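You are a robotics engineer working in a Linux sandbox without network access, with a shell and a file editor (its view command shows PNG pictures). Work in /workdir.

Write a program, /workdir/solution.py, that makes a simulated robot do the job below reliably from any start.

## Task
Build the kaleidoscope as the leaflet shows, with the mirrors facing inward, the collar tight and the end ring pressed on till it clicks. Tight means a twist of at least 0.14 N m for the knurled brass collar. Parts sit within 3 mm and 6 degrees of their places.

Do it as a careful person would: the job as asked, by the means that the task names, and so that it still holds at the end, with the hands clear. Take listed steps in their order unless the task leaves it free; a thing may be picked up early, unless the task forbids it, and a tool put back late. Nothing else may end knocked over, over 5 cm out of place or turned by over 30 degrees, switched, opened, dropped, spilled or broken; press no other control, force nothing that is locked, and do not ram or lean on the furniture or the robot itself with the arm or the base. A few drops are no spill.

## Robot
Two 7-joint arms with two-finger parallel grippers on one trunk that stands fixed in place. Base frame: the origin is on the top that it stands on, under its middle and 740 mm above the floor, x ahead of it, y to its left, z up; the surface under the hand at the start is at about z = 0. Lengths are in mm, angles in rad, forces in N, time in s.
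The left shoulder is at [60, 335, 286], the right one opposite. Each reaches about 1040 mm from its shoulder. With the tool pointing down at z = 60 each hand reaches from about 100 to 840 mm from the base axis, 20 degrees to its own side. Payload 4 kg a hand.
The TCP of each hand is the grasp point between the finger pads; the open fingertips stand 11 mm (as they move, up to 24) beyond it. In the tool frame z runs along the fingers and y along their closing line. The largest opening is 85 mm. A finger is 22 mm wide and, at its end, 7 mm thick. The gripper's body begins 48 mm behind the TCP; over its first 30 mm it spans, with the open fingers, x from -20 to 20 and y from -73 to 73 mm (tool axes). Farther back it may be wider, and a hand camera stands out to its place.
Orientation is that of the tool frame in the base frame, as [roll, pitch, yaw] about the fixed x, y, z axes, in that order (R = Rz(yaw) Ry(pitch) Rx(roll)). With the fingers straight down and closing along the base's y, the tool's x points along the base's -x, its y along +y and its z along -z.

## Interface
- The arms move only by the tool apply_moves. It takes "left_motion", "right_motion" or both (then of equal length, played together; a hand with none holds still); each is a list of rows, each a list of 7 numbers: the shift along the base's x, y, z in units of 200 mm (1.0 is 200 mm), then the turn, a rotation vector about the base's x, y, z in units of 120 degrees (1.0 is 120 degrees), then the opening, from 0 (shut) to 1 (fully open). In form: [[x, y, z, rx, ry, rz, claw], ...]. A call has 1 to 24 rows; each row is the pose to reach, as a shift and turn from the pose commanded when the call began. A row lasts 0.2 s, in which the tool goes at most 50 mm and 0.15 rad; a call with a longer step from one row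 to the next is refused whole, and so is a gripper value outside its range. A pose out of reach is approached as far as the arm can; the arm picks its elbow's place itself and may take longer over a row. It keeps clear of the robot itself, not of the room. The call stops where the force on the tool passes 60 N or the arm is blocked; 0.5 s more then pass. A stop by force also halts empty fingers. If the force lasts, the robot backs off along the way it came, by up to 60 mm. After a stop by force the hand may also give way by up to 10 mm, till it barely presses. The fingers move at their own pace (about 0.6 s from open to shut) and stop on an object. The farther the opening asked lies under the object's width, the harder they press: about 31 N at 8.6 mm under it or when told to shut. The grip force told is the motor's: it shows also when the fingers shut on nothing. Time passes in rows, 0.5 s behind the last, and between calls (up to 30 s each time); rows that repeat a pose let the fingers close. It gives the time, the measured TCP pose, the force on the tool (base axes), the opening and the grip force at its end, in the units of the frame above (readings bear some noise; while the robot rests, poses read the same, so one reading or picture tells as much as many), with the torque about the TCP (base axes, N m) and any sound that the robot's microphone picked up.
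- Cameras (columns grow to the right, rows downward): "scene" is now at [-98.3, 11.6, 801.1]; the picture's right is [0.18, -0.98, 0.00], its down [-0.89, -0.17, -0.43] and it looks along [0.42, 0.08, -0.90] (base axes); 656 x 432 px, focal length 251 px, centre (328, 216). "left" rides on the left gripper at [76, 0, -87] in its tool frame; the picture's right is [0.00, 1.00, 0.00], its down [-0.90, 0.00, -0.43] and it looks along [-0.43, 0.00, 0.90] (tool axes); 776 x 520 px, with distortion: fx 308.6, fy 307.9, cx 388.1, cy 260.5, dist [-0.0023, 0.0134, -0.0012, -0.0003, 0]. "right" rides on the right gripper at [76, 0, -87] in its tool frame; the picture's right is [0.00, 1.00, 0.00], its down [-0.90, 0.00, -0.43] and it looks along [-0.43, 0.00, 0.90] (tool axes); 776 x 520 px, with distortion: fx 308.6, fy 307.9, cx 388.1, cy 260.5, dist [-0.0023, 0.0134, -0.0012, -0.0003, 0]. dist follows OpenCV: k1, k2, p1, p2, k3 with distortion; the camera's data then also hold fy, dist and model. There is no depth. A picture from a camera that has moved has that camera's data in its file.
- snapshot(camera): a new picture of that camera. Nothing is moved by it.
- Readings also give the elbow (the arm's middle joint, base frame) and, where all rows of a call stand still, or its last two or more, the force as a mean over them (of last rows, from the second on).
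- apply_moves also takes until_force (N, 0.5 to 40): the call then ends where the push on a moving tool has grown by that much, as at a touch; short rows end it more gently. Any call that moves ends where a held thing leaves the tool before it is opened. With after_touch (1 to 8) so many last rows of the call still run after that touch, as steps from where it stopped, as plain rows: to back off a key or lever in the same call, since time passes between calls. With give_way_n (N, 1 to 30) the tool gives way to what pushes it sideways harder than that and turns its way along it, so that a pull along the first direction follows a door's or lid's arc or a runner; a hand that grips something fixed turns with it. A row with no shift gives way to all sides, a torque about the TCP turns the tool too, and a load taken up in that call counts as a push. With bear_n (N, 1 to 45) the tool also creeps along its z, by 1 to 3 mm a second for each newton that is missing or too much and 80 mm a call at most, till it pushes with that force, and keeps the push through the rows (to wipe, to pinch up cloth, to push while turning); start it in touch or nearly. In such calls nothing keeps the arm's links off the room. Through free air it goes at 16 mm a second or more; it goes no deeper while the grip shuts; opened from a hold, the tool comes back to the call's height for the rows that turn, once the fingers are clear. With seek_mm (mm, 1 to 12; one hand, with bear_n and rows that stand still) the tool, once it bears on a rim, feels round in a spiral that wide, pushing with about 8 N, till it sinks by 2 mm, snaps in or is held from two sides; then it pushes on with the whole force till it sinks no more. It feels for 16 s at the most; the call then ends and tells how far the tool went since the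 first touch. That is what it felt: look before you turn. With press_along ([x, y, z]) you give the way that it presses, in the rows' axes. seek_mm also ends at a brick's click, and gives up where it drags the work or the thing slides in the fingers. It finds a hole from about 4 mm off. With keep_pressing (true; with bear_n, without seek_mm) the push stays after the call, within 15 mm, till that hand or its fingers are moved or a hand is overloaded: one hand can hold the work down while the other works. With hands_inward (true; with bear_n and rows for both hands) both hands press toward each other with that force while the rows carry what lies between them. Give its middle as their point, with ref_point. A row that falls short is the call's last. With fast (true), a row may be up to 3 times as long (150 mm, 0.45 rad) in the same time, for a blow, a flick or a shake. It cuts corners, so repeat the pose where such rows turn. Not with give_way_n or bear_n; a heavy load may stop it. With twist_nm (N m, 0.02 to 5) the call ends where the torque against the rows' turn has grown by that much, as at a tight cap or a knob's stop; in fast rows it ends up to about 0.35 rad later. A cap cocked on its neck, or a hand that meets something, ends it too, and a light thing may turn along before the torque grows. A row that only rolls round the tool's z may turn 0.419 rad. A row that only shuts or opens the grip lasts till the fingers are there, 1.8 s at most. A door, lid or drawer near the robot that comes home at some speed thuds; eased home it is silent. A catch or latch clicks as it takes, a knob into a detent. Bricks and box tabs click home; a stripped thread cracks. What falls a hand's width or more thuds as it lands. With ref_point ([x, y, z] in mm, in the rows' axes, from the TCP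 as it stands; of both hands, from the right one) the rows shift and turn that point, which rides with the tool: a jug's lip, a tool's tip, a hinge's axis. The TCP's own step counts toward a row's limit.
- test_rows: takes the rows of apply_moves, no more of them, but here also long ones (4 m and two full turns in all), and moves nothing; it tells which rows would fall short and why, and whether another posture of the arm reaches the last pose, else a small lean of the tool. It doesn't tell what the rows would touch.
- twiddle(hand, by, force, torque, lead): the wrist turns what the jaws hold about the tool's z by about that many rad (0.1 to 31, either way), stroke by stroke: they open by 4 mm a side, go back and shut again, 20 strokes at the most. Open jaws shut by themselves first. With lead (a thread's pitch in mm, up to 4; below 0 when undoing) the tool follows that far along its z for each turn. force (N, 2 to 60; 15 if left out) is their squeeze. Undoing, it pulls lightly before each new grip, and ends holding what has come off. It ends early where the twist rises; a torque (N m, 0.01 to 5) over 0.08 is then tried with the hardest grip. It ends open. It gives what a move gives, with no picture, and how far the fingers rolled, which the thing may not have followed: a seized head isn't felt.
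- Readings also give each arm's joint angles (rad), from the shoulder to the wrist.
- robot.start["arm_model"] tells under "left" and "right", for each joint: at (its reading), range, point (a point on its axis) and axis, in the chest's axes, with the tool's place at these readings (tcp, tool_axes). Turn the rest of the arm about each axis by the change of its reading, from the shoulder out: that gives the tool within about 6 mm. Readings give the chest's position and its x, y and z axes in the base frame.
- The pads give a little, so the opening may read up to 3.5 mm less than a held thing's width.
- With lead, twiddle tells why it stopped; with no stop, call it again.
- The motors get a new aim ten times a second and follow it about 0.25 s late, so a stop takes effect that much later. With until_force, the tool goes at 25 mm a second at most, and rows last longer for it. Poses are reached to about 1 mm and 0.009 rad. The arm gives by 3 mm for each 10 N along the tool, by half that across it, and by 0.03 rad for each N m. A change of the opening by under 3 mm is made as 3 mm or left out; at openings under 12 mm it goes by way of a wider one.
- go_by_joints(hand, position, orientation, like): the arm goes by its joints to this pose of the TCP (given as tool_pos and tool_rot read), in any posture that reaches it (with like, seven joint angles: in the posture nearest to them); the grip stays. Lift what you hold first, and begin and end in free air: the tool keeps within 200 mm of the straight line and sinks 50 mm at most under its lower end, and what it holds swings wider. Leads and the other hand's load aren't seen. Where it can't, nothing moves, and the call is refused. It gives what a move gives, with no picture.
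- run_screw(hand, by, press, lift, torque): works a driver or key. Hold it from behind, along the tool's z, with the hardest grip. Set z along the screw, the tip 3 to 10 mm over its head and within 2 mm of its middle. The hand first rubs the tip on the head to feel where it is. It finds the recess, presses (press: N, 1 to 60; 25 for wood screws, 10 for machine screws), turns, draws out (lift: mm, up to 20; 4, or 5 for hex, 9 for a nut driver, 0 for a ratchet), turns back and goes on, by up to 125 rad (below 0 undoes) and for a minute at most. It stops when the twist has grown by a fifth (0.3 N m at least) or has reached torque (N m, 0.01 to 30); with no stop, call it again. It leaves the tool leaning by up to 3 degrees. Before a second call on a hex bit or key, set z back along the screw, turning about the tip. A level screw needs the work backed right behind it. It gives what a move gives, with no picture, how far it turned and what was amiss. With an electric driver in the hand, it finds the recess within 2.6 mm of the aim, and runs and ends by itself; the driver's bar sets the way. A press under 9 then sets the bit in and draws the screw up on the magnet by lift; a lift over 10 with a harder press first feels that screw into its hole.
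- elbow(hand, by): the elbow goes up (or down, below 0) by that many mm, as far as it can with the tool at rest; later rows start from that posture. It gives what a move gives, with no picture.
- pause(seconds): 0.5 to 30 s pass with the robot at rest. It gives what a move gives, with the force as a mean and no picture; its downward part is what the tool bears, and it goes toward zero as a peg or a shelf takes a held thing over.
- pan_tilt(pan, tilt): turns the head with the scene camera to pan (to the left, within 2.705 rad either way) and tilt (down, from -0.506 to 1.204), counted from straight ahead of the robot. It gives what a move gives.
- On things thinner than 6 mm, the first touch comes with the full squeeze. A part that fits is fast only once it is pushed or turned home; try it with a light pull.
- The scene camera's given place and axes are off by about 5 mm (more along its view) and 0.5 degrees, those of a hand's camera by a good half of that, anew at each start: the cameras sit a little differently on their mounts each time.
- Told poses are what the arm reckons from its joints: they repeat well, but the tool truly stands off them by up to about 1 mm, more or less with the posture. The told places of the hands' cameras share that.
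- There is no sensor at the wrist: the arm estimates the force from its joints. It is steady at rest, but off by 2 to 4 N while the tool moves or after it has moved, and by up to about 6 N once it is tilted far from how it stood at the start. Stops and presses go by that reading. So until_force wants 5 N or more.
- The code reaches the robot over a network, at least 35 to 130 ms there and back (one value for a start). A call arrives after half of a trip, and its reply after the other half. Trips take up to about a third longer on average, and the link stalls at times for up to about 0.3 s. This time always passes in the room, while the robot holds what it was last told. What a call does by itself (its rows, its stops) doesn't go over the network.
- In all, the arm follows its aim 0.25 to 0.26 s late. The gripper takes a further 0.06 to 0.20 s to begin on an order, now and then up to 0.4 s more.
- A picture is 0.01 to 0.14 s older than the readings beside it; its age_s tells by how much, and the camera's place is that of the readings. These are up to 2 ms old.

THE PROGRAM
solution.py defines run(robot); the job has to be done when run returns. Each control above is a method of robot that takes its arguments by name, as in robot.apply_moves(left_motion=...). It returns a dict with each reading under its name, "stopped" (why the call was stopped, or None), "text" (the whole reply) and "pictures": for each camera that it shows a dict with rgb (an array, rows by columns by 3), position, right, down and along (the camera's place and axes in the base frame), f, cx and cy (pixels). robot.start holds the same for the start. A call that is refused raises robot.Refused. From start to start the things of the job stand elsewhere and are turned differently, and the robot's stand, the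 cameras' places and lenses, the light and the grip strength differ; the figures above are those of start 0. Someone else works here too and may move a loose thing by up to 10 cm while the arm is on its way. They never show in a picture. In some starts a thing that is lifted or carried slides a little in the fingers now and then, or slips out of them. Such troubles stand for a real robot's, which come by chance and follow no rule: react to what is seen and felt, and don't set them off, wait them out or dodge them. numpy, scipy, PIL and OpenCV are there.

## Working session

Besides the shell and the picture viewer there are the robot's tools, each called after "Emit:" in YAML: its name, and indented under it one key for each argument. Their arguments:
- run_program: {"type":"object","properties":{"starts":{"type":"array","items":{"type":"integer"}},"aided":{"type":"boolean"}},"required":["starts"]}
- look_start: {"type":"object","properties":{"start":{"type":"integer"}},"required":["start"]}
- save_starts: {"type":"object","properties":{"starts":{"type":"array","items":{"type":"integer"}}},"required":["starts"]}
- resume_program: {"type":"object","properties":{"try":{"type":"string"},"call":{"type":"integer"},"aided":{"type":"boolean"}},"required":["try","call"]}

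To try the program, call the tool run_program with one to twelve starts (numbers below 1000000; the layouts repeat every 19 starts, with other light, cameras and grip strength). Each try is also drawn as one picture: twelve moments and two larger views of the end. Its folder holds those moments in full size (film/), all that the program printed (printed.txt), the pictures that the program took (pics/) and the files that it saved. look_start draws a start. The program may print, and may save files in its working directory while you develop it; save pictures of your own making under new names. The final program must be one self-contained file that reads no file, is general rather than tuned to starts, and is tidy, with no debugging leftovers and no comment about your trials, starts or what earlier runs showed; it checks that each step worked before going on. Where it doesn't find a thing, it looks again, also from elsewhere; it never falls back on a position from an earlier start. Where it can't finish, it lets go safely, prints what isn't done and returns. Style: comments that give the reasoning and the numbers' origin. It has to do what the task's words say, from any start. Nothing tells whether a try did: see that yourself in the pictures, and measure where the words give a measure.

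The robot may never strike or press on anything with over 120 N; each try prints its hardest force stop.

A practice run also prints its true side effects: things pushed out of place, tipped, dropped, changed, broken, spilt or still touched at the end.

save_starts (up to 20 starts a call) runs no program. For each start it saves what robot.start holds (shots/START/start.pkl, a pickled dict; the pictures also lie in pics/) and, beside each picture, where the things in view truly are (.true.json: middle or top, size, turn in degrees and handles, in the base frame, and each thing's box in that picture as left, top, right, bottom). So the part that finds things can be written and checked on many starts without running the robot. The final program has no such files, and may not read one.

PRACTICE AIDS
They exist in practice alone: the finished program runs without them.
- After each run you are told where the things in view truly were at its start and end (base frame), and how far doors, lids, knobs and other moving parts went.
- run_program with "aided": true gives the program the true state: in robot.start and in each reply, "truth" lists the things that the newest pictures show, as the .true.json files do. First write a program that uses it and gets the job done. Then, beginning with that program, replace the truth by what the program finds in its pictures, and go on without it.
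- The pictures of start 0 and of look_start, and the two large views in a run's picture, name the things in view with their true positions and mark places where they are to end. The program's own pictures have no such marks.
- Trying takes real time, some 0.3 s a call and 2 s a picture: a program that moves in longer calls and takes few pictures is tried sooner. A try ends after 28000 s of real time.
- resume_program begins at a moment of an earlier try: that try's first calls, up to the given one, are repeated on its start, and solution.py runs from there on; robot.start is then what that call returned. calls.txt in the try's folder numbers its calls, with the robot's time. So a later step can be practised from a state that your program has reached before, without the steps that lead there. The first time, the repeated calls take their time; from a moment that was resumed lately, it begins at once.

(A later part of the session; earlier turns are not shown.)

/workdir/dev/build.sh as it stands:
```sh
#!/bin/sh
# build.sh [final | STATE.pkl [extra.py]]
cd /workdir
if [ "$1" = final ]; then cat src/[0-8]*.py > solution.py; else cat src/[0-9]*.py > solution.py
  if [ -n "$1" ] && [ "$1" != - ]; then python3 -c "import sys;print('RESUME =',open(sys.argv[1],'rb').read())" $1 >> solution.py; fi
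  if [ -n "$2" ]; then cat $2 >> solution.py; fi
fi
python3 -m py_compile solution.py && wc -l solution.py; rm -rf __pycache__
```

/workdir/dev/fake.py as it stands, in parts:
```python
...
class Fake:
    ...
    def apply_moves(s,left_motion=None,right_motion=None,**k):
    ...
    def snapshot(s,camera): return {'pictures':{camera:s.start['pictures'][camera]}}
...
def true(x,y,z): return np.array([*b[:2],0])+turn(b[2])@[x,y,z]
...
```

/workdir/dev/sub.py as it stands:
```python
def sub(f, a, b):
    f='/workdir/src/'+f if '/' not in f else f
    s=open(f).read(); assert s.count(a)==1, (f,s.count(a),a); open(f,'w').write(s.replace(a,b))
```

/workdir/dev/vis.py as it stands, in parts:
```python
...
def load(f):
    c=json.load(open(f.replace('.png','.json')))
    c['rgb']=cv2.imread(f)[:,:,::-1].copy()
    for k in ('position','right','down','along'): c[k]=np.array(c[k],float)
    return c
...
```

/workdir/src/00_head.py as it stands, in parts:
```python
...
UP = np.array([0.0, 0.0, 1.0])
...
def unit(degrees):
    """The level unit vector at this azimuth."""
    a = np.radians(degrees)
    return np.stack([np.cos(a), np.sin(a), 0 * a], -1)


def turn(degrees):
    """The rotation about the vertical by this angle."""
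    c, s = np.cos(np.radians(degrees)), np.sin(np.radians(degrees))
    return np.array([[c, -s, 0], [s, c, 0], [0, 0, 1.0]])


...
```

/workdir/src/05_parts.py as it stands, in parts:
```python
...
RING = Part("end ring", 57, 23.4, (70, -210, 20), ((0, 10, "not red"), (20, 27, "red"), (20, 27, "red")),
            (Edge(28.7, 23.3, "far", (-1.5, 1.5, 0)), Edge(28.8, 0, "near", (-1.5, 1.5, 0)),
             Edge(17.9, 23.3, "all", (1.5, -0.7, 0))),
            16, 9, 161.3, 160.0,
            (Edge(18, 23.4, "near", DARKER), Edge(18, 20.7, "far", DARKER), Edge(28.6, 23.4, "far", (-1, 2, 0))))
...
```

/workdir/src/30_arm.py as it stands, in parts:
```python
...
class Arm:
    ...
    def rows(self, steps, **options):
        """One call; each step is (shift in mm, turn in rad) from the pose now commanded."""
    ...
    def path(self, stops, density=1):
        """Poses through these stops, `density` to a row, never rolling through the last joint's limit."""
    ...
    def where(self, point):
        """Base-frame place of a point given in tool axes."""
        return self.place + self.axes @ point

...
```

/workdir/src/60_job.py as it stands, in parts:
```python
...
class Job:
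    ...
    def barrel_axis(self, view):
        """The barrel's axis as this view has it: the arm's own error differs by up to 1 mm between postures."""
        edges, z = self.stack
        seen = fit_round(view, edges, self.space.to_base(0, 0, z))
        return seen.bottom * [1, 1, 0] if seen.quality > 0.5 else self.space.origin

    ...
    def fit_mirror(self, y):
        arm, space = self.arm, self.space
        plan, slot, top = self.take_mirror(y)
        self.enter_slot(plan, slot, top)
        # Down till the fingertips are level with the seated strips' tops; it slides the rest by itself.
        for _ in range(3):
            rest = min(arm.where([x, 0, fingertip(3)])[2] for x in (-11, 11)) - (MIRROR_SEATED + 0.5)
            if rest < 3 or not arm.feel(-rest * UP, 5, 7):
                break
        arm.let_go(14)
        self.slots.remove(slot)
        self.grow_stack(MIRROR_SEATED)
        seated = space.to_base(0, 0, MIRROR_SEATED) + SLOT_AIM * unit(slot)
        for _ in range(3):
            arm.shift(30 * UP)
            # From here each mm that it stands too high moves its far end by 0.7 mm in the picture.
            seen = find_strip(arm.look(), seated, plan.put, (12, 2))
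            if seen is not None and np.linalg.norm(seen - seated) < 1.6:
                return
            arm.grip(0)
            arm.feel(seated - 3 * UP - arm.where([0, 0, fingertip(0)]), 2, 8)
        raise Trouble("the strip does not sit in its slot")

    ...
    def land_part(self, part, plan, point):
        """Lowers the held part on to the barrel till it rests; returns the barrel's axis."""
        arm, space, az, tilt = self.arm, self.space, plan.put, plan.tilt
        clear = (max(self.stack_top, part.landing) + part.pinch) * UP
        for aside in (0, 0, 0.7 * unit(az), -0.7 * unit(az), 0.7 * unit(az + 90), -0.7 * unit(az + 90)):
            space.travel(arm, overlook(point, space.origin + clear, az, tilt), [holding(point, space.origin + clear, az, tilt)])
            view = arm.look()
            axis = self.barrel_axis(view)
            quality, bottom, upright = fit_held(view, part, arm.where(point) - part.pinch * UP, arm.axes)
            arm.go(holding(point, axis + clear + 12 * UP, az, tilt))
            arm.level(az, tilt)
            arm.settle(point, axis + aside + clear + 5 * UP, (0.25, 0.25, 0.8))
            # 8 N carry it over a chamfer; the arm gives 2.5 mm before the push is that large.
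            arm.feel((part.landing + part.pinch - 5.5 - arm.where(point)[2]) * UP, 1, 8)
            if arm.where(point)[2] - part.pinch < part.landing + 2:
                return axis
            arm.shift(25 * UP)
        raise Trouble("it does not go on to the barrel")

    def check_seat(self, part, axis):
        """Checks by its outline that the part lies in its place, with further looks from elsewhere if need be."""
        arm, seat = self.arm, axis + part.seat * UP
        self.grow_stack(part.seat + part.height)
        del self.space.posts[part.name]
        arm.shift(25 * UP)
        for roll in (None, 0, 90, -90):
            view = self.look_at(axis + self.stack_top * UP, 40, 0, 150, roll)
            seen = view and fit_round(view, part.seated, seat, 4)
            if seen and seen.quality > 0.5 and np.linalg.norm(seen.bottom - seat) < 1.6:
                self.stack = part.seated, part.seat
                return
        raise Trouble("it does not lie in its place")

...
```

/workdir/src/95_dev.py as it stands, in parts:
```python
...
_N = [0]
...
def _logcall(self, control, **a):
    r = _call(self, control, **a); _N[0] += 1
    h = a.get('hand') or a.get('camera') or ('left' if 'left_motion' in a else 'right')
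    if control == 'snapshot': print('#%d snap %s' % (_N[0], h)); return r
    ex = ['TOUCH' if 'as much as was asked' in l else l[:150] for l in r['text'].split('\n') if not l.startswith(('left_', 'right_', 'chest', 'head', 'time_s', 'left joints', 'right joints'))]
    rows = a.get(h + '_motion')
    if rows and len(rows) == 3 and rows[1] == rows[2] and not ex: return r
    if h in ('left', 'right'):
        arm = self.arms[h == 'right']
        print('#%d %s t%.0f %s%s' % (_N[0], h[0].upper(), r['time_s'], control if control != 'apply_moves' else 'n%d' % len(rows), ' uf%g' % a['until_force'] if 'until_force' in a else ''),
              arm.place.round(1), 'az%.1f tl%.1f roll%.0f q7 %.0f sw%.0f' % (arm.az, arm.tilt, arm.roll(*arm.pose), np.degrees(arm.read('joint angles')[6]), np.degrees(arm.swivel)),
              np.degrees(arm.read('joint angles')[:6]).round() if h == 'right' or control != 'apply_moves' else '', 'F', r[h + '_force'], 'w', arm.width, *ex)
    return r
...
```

View /workdir/runs/027_start5/film.png

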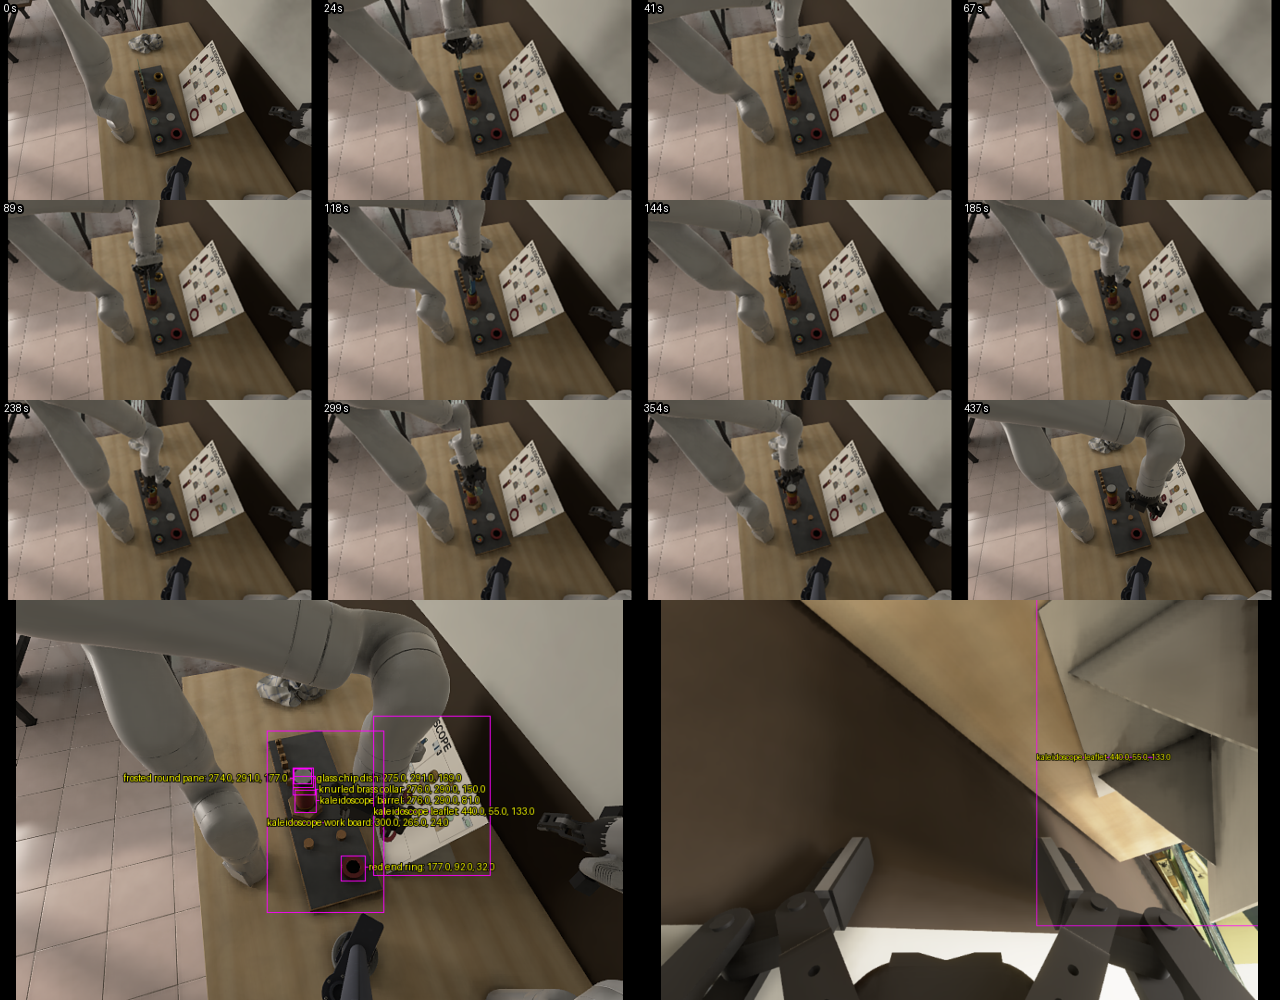

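```bash
cd /workdir; for r in 3 15 34 5; do echo "== $r"; grep -E "MISS|land_part|fit_held|strip_in_hand|=== step|calibrate|spot|fit_round|Stopped" runs/027_start$r/printed.txt | cut -c1-150; done
```

```text
== 3
=== step 0 after call 0
=== step 1 after call 0
    calibrate [-0.61  2.5  -2.51] [-5.91 -2.4  -0.44] [276.58 219.98 142.  ] 0.08
=== step 2 after call 12
    strip_in_hand top [0.61 0.   8.9 ] -> (array([  0.69,  -1.4 , 132.03]), np.float64(0.03855008337682835)) 
    fit_round [276.83 220.21 142.  ] q0.96 g0.07 d [0.25 0.23] 
    strip_in_hand top [0.61 0.   8.9 ] -> (array([  0.69,  -0.61, 132.25]), np.float64(0.041020443494795514)) 
    fit_round [276.53 219.97 142.  ] q0.94 g0.08 d [-0.05 -0.01] 
=== step 3 after call 38
    strip_in_hand top [-0.  -0.   9.3] -> (array([ -1.97,  -0.2 , 128.97]), np.float64(-0.9240293192053978)) 
    fit_round [276.72 220.11 142.  ] q0.89 g0.03 d [0.14 0.13] 
=== step 4 after call 64
    strip_in_hand top [ 0.5 -0.   9.5] -> (array([ -0.05,  -1.2 , 130.88]), np.float64(-0.25625413330260854)) 
    fit_round [276.76 220.35 142.  ] q0.88 g0.06 d [0.18 0.37] 
=== step 5 after call 81
    spot collar [453.41 283.61  20.  ] q0.99 g-0.01 board [ 79.91 170.1   20.  ] 
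    fit_round [276.43 220.22 142.  ] q0.92 g0.02 d [-0.15  0.25] 
    fit_held q0.85 d [ 0.2  -0.78  1.16] tilt -0.6 
    land_part bottom 139.8 (landing 139.5) 
    fit_round [276.35 220.35 135.  ] q0.96 g0.02 d [-0.08  0.13] 
=== step 6 after call 123
    spot clear pane [181.35 152.86  38.  ] q1.00 g0.03 board [ -19.79 -114.82   38.  ] 
    fit_round [276.59 220.11 135.  ] q0.97 g0.05 d [0.01 0.13] 
    fit_held q0.81 d [ 0.45  0.12 -0.21] tilt -0.8 
    land_part bottom 166.7 (landing 166.5) 
    fit_round [276.3  220.28 157.3 ] q0.97 g0.02 d [-0.29  0.17] 
=== step 7 after call 137
    spot chip dish [113.98  85.71  20.  ] q0.75 g0.11 board [ -19.88 -209.93   20.  ] 
    fit_round [276.42 220.24 157.3 ] q1.00 g-0.01 d [-0.16  0.26] 
    fit_held q0.82 d [-0.44 -0.    0.1 ] tilt 0.3 
    land_part bottom 160.6 (landing 160.5) 
    fit_round [277.11 221.   160.5 ] q0.97 g0.14 d [0.69 0.76] 
=== step 8 after call 154
    spot frosted pane [244.61  89.36  38.  ] q1.00 g0.07 board [  69.85 -114.91   38.  ] 
    fit_round [276.89 220.95 160.5 ] q0.96 g0.11 d [0.31 0.97] 
    fit_held q1.00 d [-0.14 -0.34  0.31] tilt 0.1 
    land_part bottom 178.1 (landing 178.2) 
    fit_round [276.99 221.42 175.  ] q1.00 g0.45 d [0.1  0.47] 
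=== step 9 after call 172
    spot end ring [177.47  22.01  20.  ] q0.94 g0.03 board [  70.06 -210.01   20.  ] 
    fit_round [276.85 221.34 175.  ] q1.00 g0.40 d [0.27 1.36] 
    fit_held q0.89 d [-0.68 -0.24  0.56] tilt 0.4 
    land_part bottom 161.2 (landing 161.3) 
    fit_round [276.61 220.09 160.  ] q0.98 g0.04 d [-0.24 -1.25] 
== 15
=== step 0 after call 0
=== step 1 after call 0
    calibrate [ 0.96 -2.87  2.06] [1.47 3.4  0.49] [ 190.51 -299.62  142.  ] 0.14
=== step 2 after call 17
    strip_in_hand top [-0.51 -0.    9.8 ] -> (array([  0.04,  -0.38, 132.53]), np.float64(0.2562654696773582)) 
    fit_round [ 190.15 -299.42  142.  ] q0.97 g0.07 d [-0.37  0.21] 
=== step 3 after call 31
    strip_in_hand top [ 0.04 -0.    8.9 ] -> (array([ -1.17,  -0.35, 130.84]), np.float64(-0.5680655354764553)) 
    fit_round [ 190.55 -299.79  142.  ] q0.92 g0.07 d [ 0.04 -0.16] 
=== step 4 after call 48
    strip_in_hand top [-0.39 -0.    9.62] -> (array([ 42.42,   0.93, 124.26]), np.float64(20.480701878829507)) 
    fit_round [ 190.73 -299.42  142.  ] q0.79 g-0.00 d [0.22 0.2 ] 
=== step 5 after call 65
    spot collar [ 270.38 -129.93   20.  ] q0.94 g0.02 board [ 79.71 169.76  20.  ] 
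    fit_round [ 190.61 -299.47  142.  ] q0.93 g0.01 d [0.1  0.16] 
    fit_held q0.90 d [-0.01 -0.5   1.  ] tilt -0.2 
    land_part bottom 139.8 (landing 139.5) 
    fit_round [ 190.3  -299.48  135.  ] q0.99 g-0.00 d [-0.31 -0.01] 
=== step 6 after call 105
    calibrate [1.19 0.02 0.15] [-1.13  5.15  0.23] [ 190.77 -299.7   135.  ] 0.22
    spot clear pane [ 170.24 -415.12   38.  ] q0.75 g-0.00 board [ -20.43 -115.44   38.  ] 
    fit_round [ 190.61 -300.02  135.  ] q1.00 g0.01 d [-0.16 -0.32] 
    fit_held q0.69 d [-0.28 -0.13 -0.22] tilt 0.1 
    land_part bottom 166.2 (landing 166.5) 
    fit_round [ 190.97 -300.06  157.3 ] q0.94 g-0.02 d [ 0.35 -0.04] 
=== step 7 after call 144
    spot chip dish [ 170.95 -509.79   20.  ] q0.77 g-0.01 board [ -19.63 -210.1    20.  ] 
    fit_round [ 190.63 -300.1   157.3 ] q0.81 g-0.06 d [-0.15 -0.4 ] 
    fit_held q0.60 d [-0.97 -0.32  0.42] tilt 0.8 
    land_part bottom 160.2 (landing 160.5) [1.1s]
    fit_round [ 190.9  -299.23  160.5 ] q0.88 g0.07 d [0.27 0.87] 
=== step 8 after call 174
    spot frosted pane [ 260.32 -415.33   38.  ] q1.00 g0.17 board [  69.65 -115.57   38.  ] 
    fit_round [ 190.8  -299.27  160.5 ] q0.99 g0.08 d [0.03 0.43] 
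    fit_held q1.00 d [-0.44  0.55  0.59] tilt -0.2 
    land_part bottom 177.7 (landing 178.2) 
    fit_round [ 191.02 -298.42  175.  ] q1.00 g0.42 d [0.21 0.85] 
=== step 9 after call 192
    spot end ring [ 260.44 -510.17   20.  ] q0.87 g-0.01 board [  69.86 -210.4    20.  ] 
    fit_round [ 191.15 -298.43  175.  ] q1.00 g0.34 d [0.38 1.27] 
    fit_held q0.80 d [0.49 0.7  0.49] tilt -0.3 
    fit_round [ 191.22 -298.56  175.  ] q1.00 g0.39 d [0.44 1.14] 
    fit_held q0.80 d [0.7  0.75 0.69] tilt -0.4 
    fit_round [ 190.86 -298.75  175.  ] q1.00 g0.40 d [0.08 0.95] 
    fit_held q0.82 d [0.18 0.96 0.98] tilt 0.2 
    fit_round [ 190.75 -299.1   175.  ] q1.00 g0.38 d [-0.02  0.6 ] 
    fit_held q0.81 d [0.35 0.83 0.55] tilt 0.0 
    fit_round [ 190.57 -299.35  175.  ] q1.00 g0.36 d [-0.21  0.35] 
    fit_held q0.79 d [0.17 0.74 0.76] tilt 0.1 
    fit_round [ 190.47 -299.53  175.  ] q1.00 g0.38 d [-0.31  0.17] 
    fit_held q0.82 d [0.28 0.61 0.79] tilt -0.1 
    land_part bottom 160.6 (landing 161.3) [1.0s]
    fit_round [ 190.65 -299.61  160.  ] q0.98 g-0.03 d [ 0.19 -0.08] 
== 34
=== step 0 after call 0
=== step 1 after call 0
    calibrate [-1.81  2.66 -2.03] [ 1.12 -0.07  1.88] [ 189.46 -299.3   142.  ] 0.09
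=== step 2 after call 16
    strip_in_hand top [-0.13  0.    9.7 ] -> (array([  0.12,  -0.78, 131.56]), np.float64(0.11818782445099871)) 
    fit_round [ 189.49 -298.93  142.  ] q0.96 g0.11 d [0.03 0.38] 
=== step 3 after call 39
    strip_in_hand top [-0.38  0.   10.5 ] -> (array([ -0.94,  -1.33, 131.67]), np.float64(-0.26523897672287183)) 
    fit_round [ 189.28 -298.99  142.  ] q0.97 g0.10 d [-0.18  0.31] 
=== step 4 after call 57
    strip_in_hand top [-0.72 -0.    8.9 ] -> (array([ 42.8 ,  -0.58, 123.7 ]), np.float64(20.766721390751986)) 
    fit_round [ 189.39 -299.17  142.  ] q0.85 g0.03 d [-0.07  0.13] 
    strip_in_hand top [-0.72 -0.    8.9 ] -> (array([ 43.21,  -0.33, 123.81]), np.float64(20.929735788296476)) 
    fit_round [ 189.33 -298.78  142.  ] q0.86 g-0.00 d [-0.14  0.52] 
    strip_in_hand top [-0.72 -0.    8.9 ] -> (array([ 43.19,  -0.34, 123.75]), np.float64(20.931284527083136)) 
    fit_round [ 189.44 -298.72  142.  ] q0.82 g0.01 d [-0.02  0.58] 
=== step 5 after call 95
    spot collar [ 269.49 -129.28   20.  ] q0.97 g0.07 board [ 79.81 170.13  20.  ] 
    fit_round [ 189.34 -299.02  142.  ] q0.96 g0.12 d [-0.12  0.29] 
    fit_held q0.89 d [1.14 0.42 1.3 ] tilt -0.5 
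    land_part bottom 139.8 (landing 139.5) 
    fit_round [ 189.06 -298.83  135.  ] q1.00 g0.12 d [-0.28  0.18] 
=== step 6 after call 136
    calibrate [-1.95  0.31 -0.14] [-0.69  3.97  4.83] [ 188.96 -299.05  135.  ] 0.19
    spot clear pane [ 169.11 -414.28   38.  ] q0.90 g-0.06 board [ -19.7  -115.25   38.  ] 
    fit_round [ 188.69 -299.29  135.  ] q1.00 g0.05 d [-0.26 -0.23] 
    fit_held q0.62 d [ 1.11 -0.2   0.51] tilt 3.6 
    land_part bottom 166.0 (landing 166.5) 
    fit_round [ 189.07 -298.57  157.3 ] q0.81 g-0.12 d [0.38 0.72] 
=== step 7 after call 173
    spot chip dish [ 169.43 -509.05   20.  ] q0.80 g-0.03 board [ -19.25 -210.03   20.  ] 
    fit_round [ 188.63 -299.27  157.3 ] q0.67 g-0.07 d [-0.32 -0.21] 
    fit_held q0.68 d [-0.33 -0.76  0.56] tilt 0.6 
    land_part bottom 160.6 (landing 160.5) [0.6s]
    fit_round [ 187.77 -298.7   160.5 ] q0.95 g0.04 d [-0.87  0.56] 
=== step 8 after call 190
    spot frosted pane [ 259.04 -414.17   38.  ] q1.00 g0.09 board [  70.24 -115.02   38.  ] 
    fit_round [ 187.86 -298.56  160.5 ] q1.00 g0.06 d [-1.1  0.5] 
    fit_held q0.98 d [-1.35  0.03  0.01] tilt 0.3 
    land_part bottom 177.8 (landing 178.2) 
    fit_round [ 187.53 -297.17  175.  ] q1.00 g0.20 d [-0.32  1.39] 
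=== step 9 after call 206
    spot end ring [ 259.13 -509.12   20.  ] q0.90 g-0.06 board [  70.45 -209.97   20.  ] 
    fit_round [ 187.25 -297.31  175.  ] q0.96 g0.17 d [-1.71  1.74] 
    fit_held q0.84 d [-1.03 -0.1   0.22] tilt -0.0 
    fit_round [ 187.84 -297.84  175.  ] q1.00 g0.21 d [-1.12  1.21] 
    fit_held q0.79 d [0.28 0.21 0.7 ] tilt -4.6 
    fit_round [ 187.6  -297.89  175.  ] q1.00 g0.23 d [-1.35  1.16] 
    fit_held q0.80 d [-0.03  0.09  0.51] tilt -4.8 
    land_part bottom 160.9 (landing 161.3) [0.6s]
    fit_round [ 189.   -298.95  160.  ] q0.97 g-0.02 d [ 1.4  -1.06] 
    fit_round [ 189.08 -299.12  160.  ] q1.00 g0.01 d [ 1.47 -1.23] 
    fit_round [ 189.17 -299.01  160.  ] q0.95 g-0.02 d [ 1.56 -1.12] 
    fit_round [ 188.97 -299.25  160.  ] q0.96 g0.03 d [ 1.37 -1.36] 
Stopped at end ring: it does not lie in its place. Not done: end ring.
== 5
=== step 0 after call 0
=== step 1 after call 0
    calibrate [2.01 2.15 2.62] [1.74 6.47 7.66] [275.22 291.26 142.  ] 0.14
=== step 2 after call 12
    strip_in_hand top [-0.09  0.    9.7 ] -> (array([  0.81,  -0.05, 131.1 ]), np.float64(0.42387874627048405)) 
    fit_round [275.28 290.59 142.  ] q0.96 g0.09 d [ 0.06 -0.67] 
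    strip_in_hand top [-0.09  0.    9.7 ] -> (array([  0.58,   0.26, 131.05]), np.float64(0.315900109153941)) 
    fit_round [275.15 290.79 142.  ] q0.94 g0.03 d [-0.07 -0.46] 
=== step 3 after call 42
    strip_in_hand top [-0.25 -0.    9.9 ] -> (array([ -0.71,   1.03, 130.92]), np.float64(-0.21522399099354067)) 
    fit_round [274.84 290.73 142.  ] q0.89 g0.01 d [-0.38 -0.53] 
=== step 4 after call 70
    strip_in_hand top [-0.14 -0.    9.6 ] -> (array([ -0.27,  -0.6 , 129.96]), np.float64(-0.0615451149690798)) 
    fit_round [275.47 291.08 142.  ] q0.86 g0.05 d [ 0.26 -0.18] 
=== step 5 after call 91
    spot collar [451.36 354.7   20.  ] q0.98 g0.07 board [ 79.6  169.45  20.  ] 
    fit_round [275.06 290.68 142.  ] q0.94 g0.06 d [-0.16 -0.58] 
    fit_held q0.85 d [-0.48 -0.64  1.17] tilt 0.0 
    land_part bottom 139.8 (landing 139.5) 
    fit_round [275.   291.29 135.  ] q0.88 g0.01 d [-0.06  0.61] 
=== step 6 after call 130
    spot clear pane [179.53 224.07  38.  ] q0.76 g0.30 board [ -20.09 -115.18   38.  ] 
    fit_round [274.94 291.38 135.  ] q1.00 g0.16 d [-0.28  0.13] 
    fit_held q0.90 d [-2.2  -0.93  1.42] tilt 0.5 
    land_part bottom 165.8 (landing 166.5) 
    fit_round [275.04 291.09 157.3 ] q0.97 g0.12 d [ 0.09 -0.29] 
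=== step 7 after call 147
    spot chip dish [113.33 156.6   20.  ] q0.74 g0.17 board [ -19.14 -209.7    20.  ] 
    fit_round [275.1  291.69 157.3 ] q0.99 g0.06 d [-0.12  0.43] 
    fit_held q0.66 d [-1.51 -0.65  0.89] tilt 0.4 
    land_part bottom 160.1 (landing 160.5) 
    fit_round [275.36 291.88 160.5 ] q0.98 g0.23 d [0.26 0.2 ] 
=== step 8 after call 161
    spot frosted pane [243.47 160.4   38.  ] q1.00 g0.18 board [  70.15 -114.94   38.  ] 
    fit_round [275.26 291.36 160.5 ] q0.99 g0.20 d [0.05 0.11] 
    fit_held q1.00 d [ 0.04 -0.65  1.01] tilt -0.2 
    land_part bottom 177.7 (landing 178.2) 
    fit_round [274.91 292.02 175.  ] q1.00 g0.53 d [-0.36  0.66] 
=== step 9 after call 179
    spot end ring [176.    93.23  20.  ] q0.94 g0.17 board [  69.98 -210.15   20.  ] 
    fit_round [274.77 291.92 175.  ] q1.00 g0.61 d [-0.44  0.66] 
    fit_held q0.86 d [-1.48 -0.59  1.27] tilt 1.0 
    fit_round [274.44 292.58 175.  ] q1.00 g0.55 d [-0.78  1.32] 
    fit_held q0.89 d [-1.82 -1.23  1.63] tilt 0.5 
    fit_round [274.66 292.2  175.  ] q1.00 g0.51 d [-0.56  0.95] 
    fit_held q0.88 d [-1.32 -0.88  1.21] tilt 0.4 
    fit_round [274.17 292.75 175.  ] q1.00 g0.43 d [-1.05  1.49] 
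    fit_held q0.88 d [-1.68 -0.62  1.37] tilt 0.0 
    fit_round [274.09 292.84 175.  ] q1.00 g0.48 d [-1.13  1.59] 
    fit_held q0.89 d [-1.41 -0.84  1.38] tilt -0.2 
    fit_round [274.24 292.24 175.  ] q1.00 g0.51 d [-0.98  0.98] 
    fit_held q0.88 d [-1.03 -0.47  1.54] tilt -1.7 
Stopped at end ring: it does not go on to the barrel. Not done: end ring.
```

```bash
cd /workdir && ls shots/5 shots/5/pics; python3 -c "
import json;d=json.load(open('shots/5/pics/000_scene.true.json'));print(json.dumps(d)[:900])"; ls runs/027_start5 dev; sed -n '/=== step 9/,$p' runs/027_start15/printed.txt | grep -E "TOUCH|settle|fit_" | cut -c1-110
```

```text
shots/5:
pics
start.pkl

shots/5/pics:
000_left.json
000_left.png
000_left.true.json
000_right.json
000_right.png
000_right.true.json
000_scene.json
000_scene.png
000_scene.true.json
{"time_s": 0.0, "things": [{"name": "mirror strip", "centre": [424.0, 474.0, 81.0], "size": [28.0, 3.0, 122.0], "yaw": -135.0, "tilt": 0, "foot_top_z": [20.0, 142.0], "box": [279, 127, 286, 158]}, {"name": "mirror strip", "centre": [378.0, 428.0, 81.0], "size": [28.0, 3.0, 122.0], "yaw": -135.0, "tilt": 0, "foot_top_z": [20.0, 142.0], "box": [284, 145, 291, 175]}, {"name": "mirror strip", "centre": [332.0, 382.0, 81.0], "size": [28.0, 3.0, 122.0], "yaw": -135.0, "tilt": 0, "foot_top_z": [20.0, 142.0], "box": [289, 163, 296, 194]}, {"name": "clear round pane", "centre": [180.0, 223.0, 40.0], "size": [44.0, 44.0, 3.0], "yaw": -45.0, "tilt": 0, "foot_top_z": [38.0, 41.0], "box": [307, 253, 326, 270]}, {"name": "glass chip dish", "centre": [113.0, 156.0, 28.0], "size": [50.0, 50.0, 16.0], "yaw": -45.0, "tilt": 0, "foot_top_z": [20.0, 37.0], "box": [316, 289, 338, 311]}, {"name": "frosted rou
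dev:
boards.json
build.sh
dbg.py
fake.py
lib0.py
lib1.py
lib2.py
load.py
mont.py
plot.py
prof.py
sub.py
t_board.py
t_m.py
t_plan.py
t_probe.py
t_seat.py
t_spot.py
t_v.py
vis.py

runs/027_start5:
calls.txt
film
film.png
pics
printed.txt
solution.py
state_2_12.pkl
state_3_42.pkl
state_4_70.pkl
state_5_91.pkl
state_6_130.pkl
state_7_147.pkl
state_8_161.pkl
state_9_179.pkl
vision.pkl
    settle #196 err [-0.61 -0.32  0.36] 
    fit_round [ 191.15 -298.43  175.  ] q1.00 g0.34 d [0.38 1.27] 
    fit_held q0.80 d [0.49 0.7  0.49] tilt -0.3 
    settle #202 err [ 0.16 -0.09 -0.7 ] 
#203 R t437 n24 uf8 [ 190.7 -298.   202.9] az-45.1 tl0.1 roll121 q7 124 sw-2 [  7. -17.  -5. 141.  -1.  56.] F
    fit_round [ 191.22 -298.56  175.  ] q1.00 g0.39 d [0.44 1.14] 
    fit_held q0.80 d [0.7  0.75 0.69] tilt -0.4 
    settle #210 err [ 0.07 -0.04  0.6 ] 
#211 R t446 n24 uf8 [ 191.  -298.7  203.1] az-45.1 tl0.2 roll121 q7 124 sw-1 [  9. -17.  -3. 141.  -1.  56.] F
    fit_round [ 190.86 -298.75  175.  ] q1.00 g0.40 d [0.08 0.95] 
    fit_held q0.82 d [0.18 0.96 0.98] tilt 0.2 
    settle #224 err [0.17 0.2  0.  ] 
#225 R t463 n24 uf8 [ 190.5 -298.9  202. ] az-45.2 tl-0.0 roll121 q7 123 sw-1 [ 10. -17.  -2. 141.  -1.  56.] 
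    fit_round [ 190.75 -299.1   175.  ] q1.00 g0.38 d [-0.02  0.6 ] 
    fit_held q0.81 d [0.35 0.83 0.55] tilt 0.0 
    settle #240 err [ 0.25 -0.14 -0.6 ] 
#241 R t482 n24 uf8 [ 189.9 -298.9  201.7] az-45.3 tl0.3 roll121 q7 122 sw-0 [ 12. -17.  -1. 142.  -0.  56.] F
    fit_round [ 190.57 -299.35  175.  ] q1.00 g0.36 d [-0.21  0.35] 
    fit_held q0.79 d [0.17 0.74 0.76] tilt 0.1 
    settle #252 err [-0.1   0.24 -0.2 ] 
#253 R t496 n24 uf8 [ 190.1 -299.   201.6] az-44.9 tl0.1 roll121 q7 122 sw1 [ 13. -17.  -0. 141.   0.  56.] F 
    fit_round [ 190.47 -299.53  175.  ] q1.00 g0.38 d [-0.31  0.17] 
    fit_held q0.82 d [0.28 0.61 0.79] tilt -0.1 
    settle #263 err [-0.01 -0.23 -0.3 ] 
#264 R t512 n24 uf8 [ 190.  -299.4  187.4] az-44.9 tl-0.1 roll122 q7 122 sw1 [ 14. -16.   1. 144.   0.  52.] F
    settle #268 err [ 0.31 -0.13  0.05] 
#269 R t518 n11 uf5 [ 190.7 -299.3  206.5] az-44.9 tl-0.0 roll122 q7 122 sw1 [ 14. -18.   1. 141.   0.  57.] F
    fit_round [ 190.65 -299.61  160.  ] q0.98 g-0.03 d [ 0.19 -0.08] 
```

```bash
cd /workdir && cat > solution.py <<'E'
def run(robot):
    def show(r):
        print(r['time_s'], r['left_tool_pos'], r['left_tool_rot'], r['left_force'], r['left_grip_width'], r['stopped'])
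        print([l for l in r['text'].split('\n') if not l.startswith(('left_', 'right_', 'chest', 'head', 'time_s'))], [k for k in r if not k.startswith(('left_','right_'))])
    show(robot.start)
    still=[[0,0,0,0,0,0,0]]*2
    for i in range(2):
        show(robot.apply_moves(left_motion=still, bear_n=9, seek_mm=3))
    robot.snapshot(camera='left')
E
```

```text
(no output)
```

Emit:
resume_program:
  try: "runs/027_start5"
  call: 219

```text
start 5: the program ran to its end; ended at 430 s after 3 calls; force stops 0; side effects: scope cap is still touched; picture: runs/028_start5/film.png
truly, at the start (base frame, mm): mirror strip middle [424.0, 474.0, 81.0], turned -135.0 degrees; mirror strip middle [378.0, 428.0, 81.0], turned -135.0 degrees; mirror strip middle [332.0, 382.0, 81.0], turned -135.0 degrees; clear round pane middle [180.0, 223.0, 40.0], turned -45.0 degrees; glass chip dish middle [113.0, 156.0, 28.0], turned -45.0 degrees; frosted round pane middle [244.0, 159.0, 40.0], turned -45.0 degrees; knurled brass collar middle [453.0, 354.0, 35.0], turned -45.0 degrees; red end ring middle [177.0, 92.0, 32.0], turned -45.0 degrees; kaleidoscope leaflet middle [440.0, 55.0, 133.0], turned -144.0 degrees; kaleidoscope barrel middle [276.0, 290.0, 81.0], turned -135.0 degrees
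truly, at the end (base frame, mm): glass chip dish middle [276.0, 292.0, 169.0], turned 77.0 degrees; frosted round pane middle [275.0, 292.0, 177.0], turned 2.0 degrees; knurled brass collar middle [276.0, 292.0, 150.0], turned -59.0 degrees; red end ring middle [276.0, 293.0, 173.0], turned 16.0 degrees; kaleidoscope barrel middle [276.0, 291.0, 81.0], turned -135.0 degrees; kaleidoscope work board middle [300.0, 265.0, 24.0], turned -135.0 degrees; kaleidoscope leaflet middle [440.0, 55.0, 133.0], turned -144.0 degrees
408.6 [275.7, 293.7, 203.1] [3.138, 0.005, 1.047] [0.4, 0.3, 2.7] 57.2 stopped in row 10 (left hand): the force on the tool changed by as much as was asked; the commanded pose now lies on the row's line, as far along as the tool got
["left joints allow a turn about the tool's z of: [4.363, -1.92]", "stopped in row 10 (left hand): the force on the tool changed by as much as was asked; the commanded pose now lies on the row's line, as far along as the tool got"] ['stopped', 'text', 'time_s', "left joints allow a turn about the tool's z of", 'chest position', 'chest axes', 'head pan, tilt', 'stopped in row 10 (left hand)', 'pictures', 'arm_model']
413.0 [274.8, 291.1, 187.8] [3.131, -0.002, 1.045] [1.8, -2.8, 1.8] 57.2 stopped in row 2 (left hand): it sank and bears again, or is held from two sides; the commanded pose is now the measured one
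["left joints allow a turn about the tool's z of: [4.189, -1.745]", 'the left tool went since the first touch: [-0.7, -2.8, -15.0]', 'stopped in row 2 (left hand): it sank and bears again, or is held from two sides; the commanded pose is now the measured one'] ['stopped', 'text', 'time_s', "left joints allow a turn about the tool's z of", 'the left tool went since the first touch', 'chest position', 'chest axes', 'head pan, tilt', 'stopped in row 2 (left hand)', 'pictures']
429.9 [275.5, 292.7, 187.6] [3.131, -0.004, 1.06] [-2.8, -4.1, 7.6] 57.2 None
["left joints allow a turn about the tool's z of: [4.189, -1.745]", 'the left tool went since the first touch: [0.9, 1.3, 0.0]'] ['stopped', 'text', 'time_s', "left joints allow a turn about the tool's z of", 'the left tool went since the first touch', 'chest position', 'chest axes', 'head pan, tilt', 'pictures']
```

```bash
cd /workdir && python3 - <<'E'
import sys; sys.path.insert(0,'dev')
from sub import sub
sub('60_job.py','''        for aside in (0, 0, 0.7 * unit(az), -0.7 * unit(az), 0.7 * unit(az + 90), -0.7 * unit(az + 90)):
''','''        for _ in range(3):
''')
sub('60_job.py','''            axis = self.barrel_axis(view)
            quality''','''            # The frosted pane lies loose, so the ring is aimed at the barrel itself.
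            axis = space.origin if part is RING else self.barrel_axis(view)
            quality''')
sub('60_job.py','''axis + aside + clear + 5 * UP, (0.25, 0.25, 0.8))''','''axis + clear + 5 * UP, (0.3, 0.3, 0.8))''')
sub('60_job.py','''            if arm.where(point)[2] - part.pinch < part.landing + 2:
                return axis
''','''            if arm.where(point)[2] - part.pinch > part.landing + 2:
                arm.rows([(np.zeros(3), np.zeros(3))] * 2, bear_n=9, seek_mm=3)
            if arm.where(point)[2] - part.pinch < part.landing + 2:
                return axis
''')
sub('60_job.py','''np.linalg.norm(seen.bottom - seat) < 1.6:''','''np.linalg.norm(seen.bottom - seat) < 2.2:''')
sub('95_dev.py','''    if control == 'snapshot': print('#%d snap %s' % (_N[0], h)); return r''','''    if control == 'snapshot':
        print('#%d snap %s' % (_N[0], h))
        if h in ('left', 'right') and 'truth' in r:
            arm = self.arms[h == 'right']
            for t in r['truth']:
                if len(arm.load) and np.linalg.norm(t['centre'] - arm.place) < 75 and t['centre'][2] > 182: print('    TRUE', t['name'], (t['centre'] - arm.place) @ turn(arm.az), 'tilt', t.get('tilt'))
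        return r''')
E
dev/build.sh
```

```text
1502 solution.py
```

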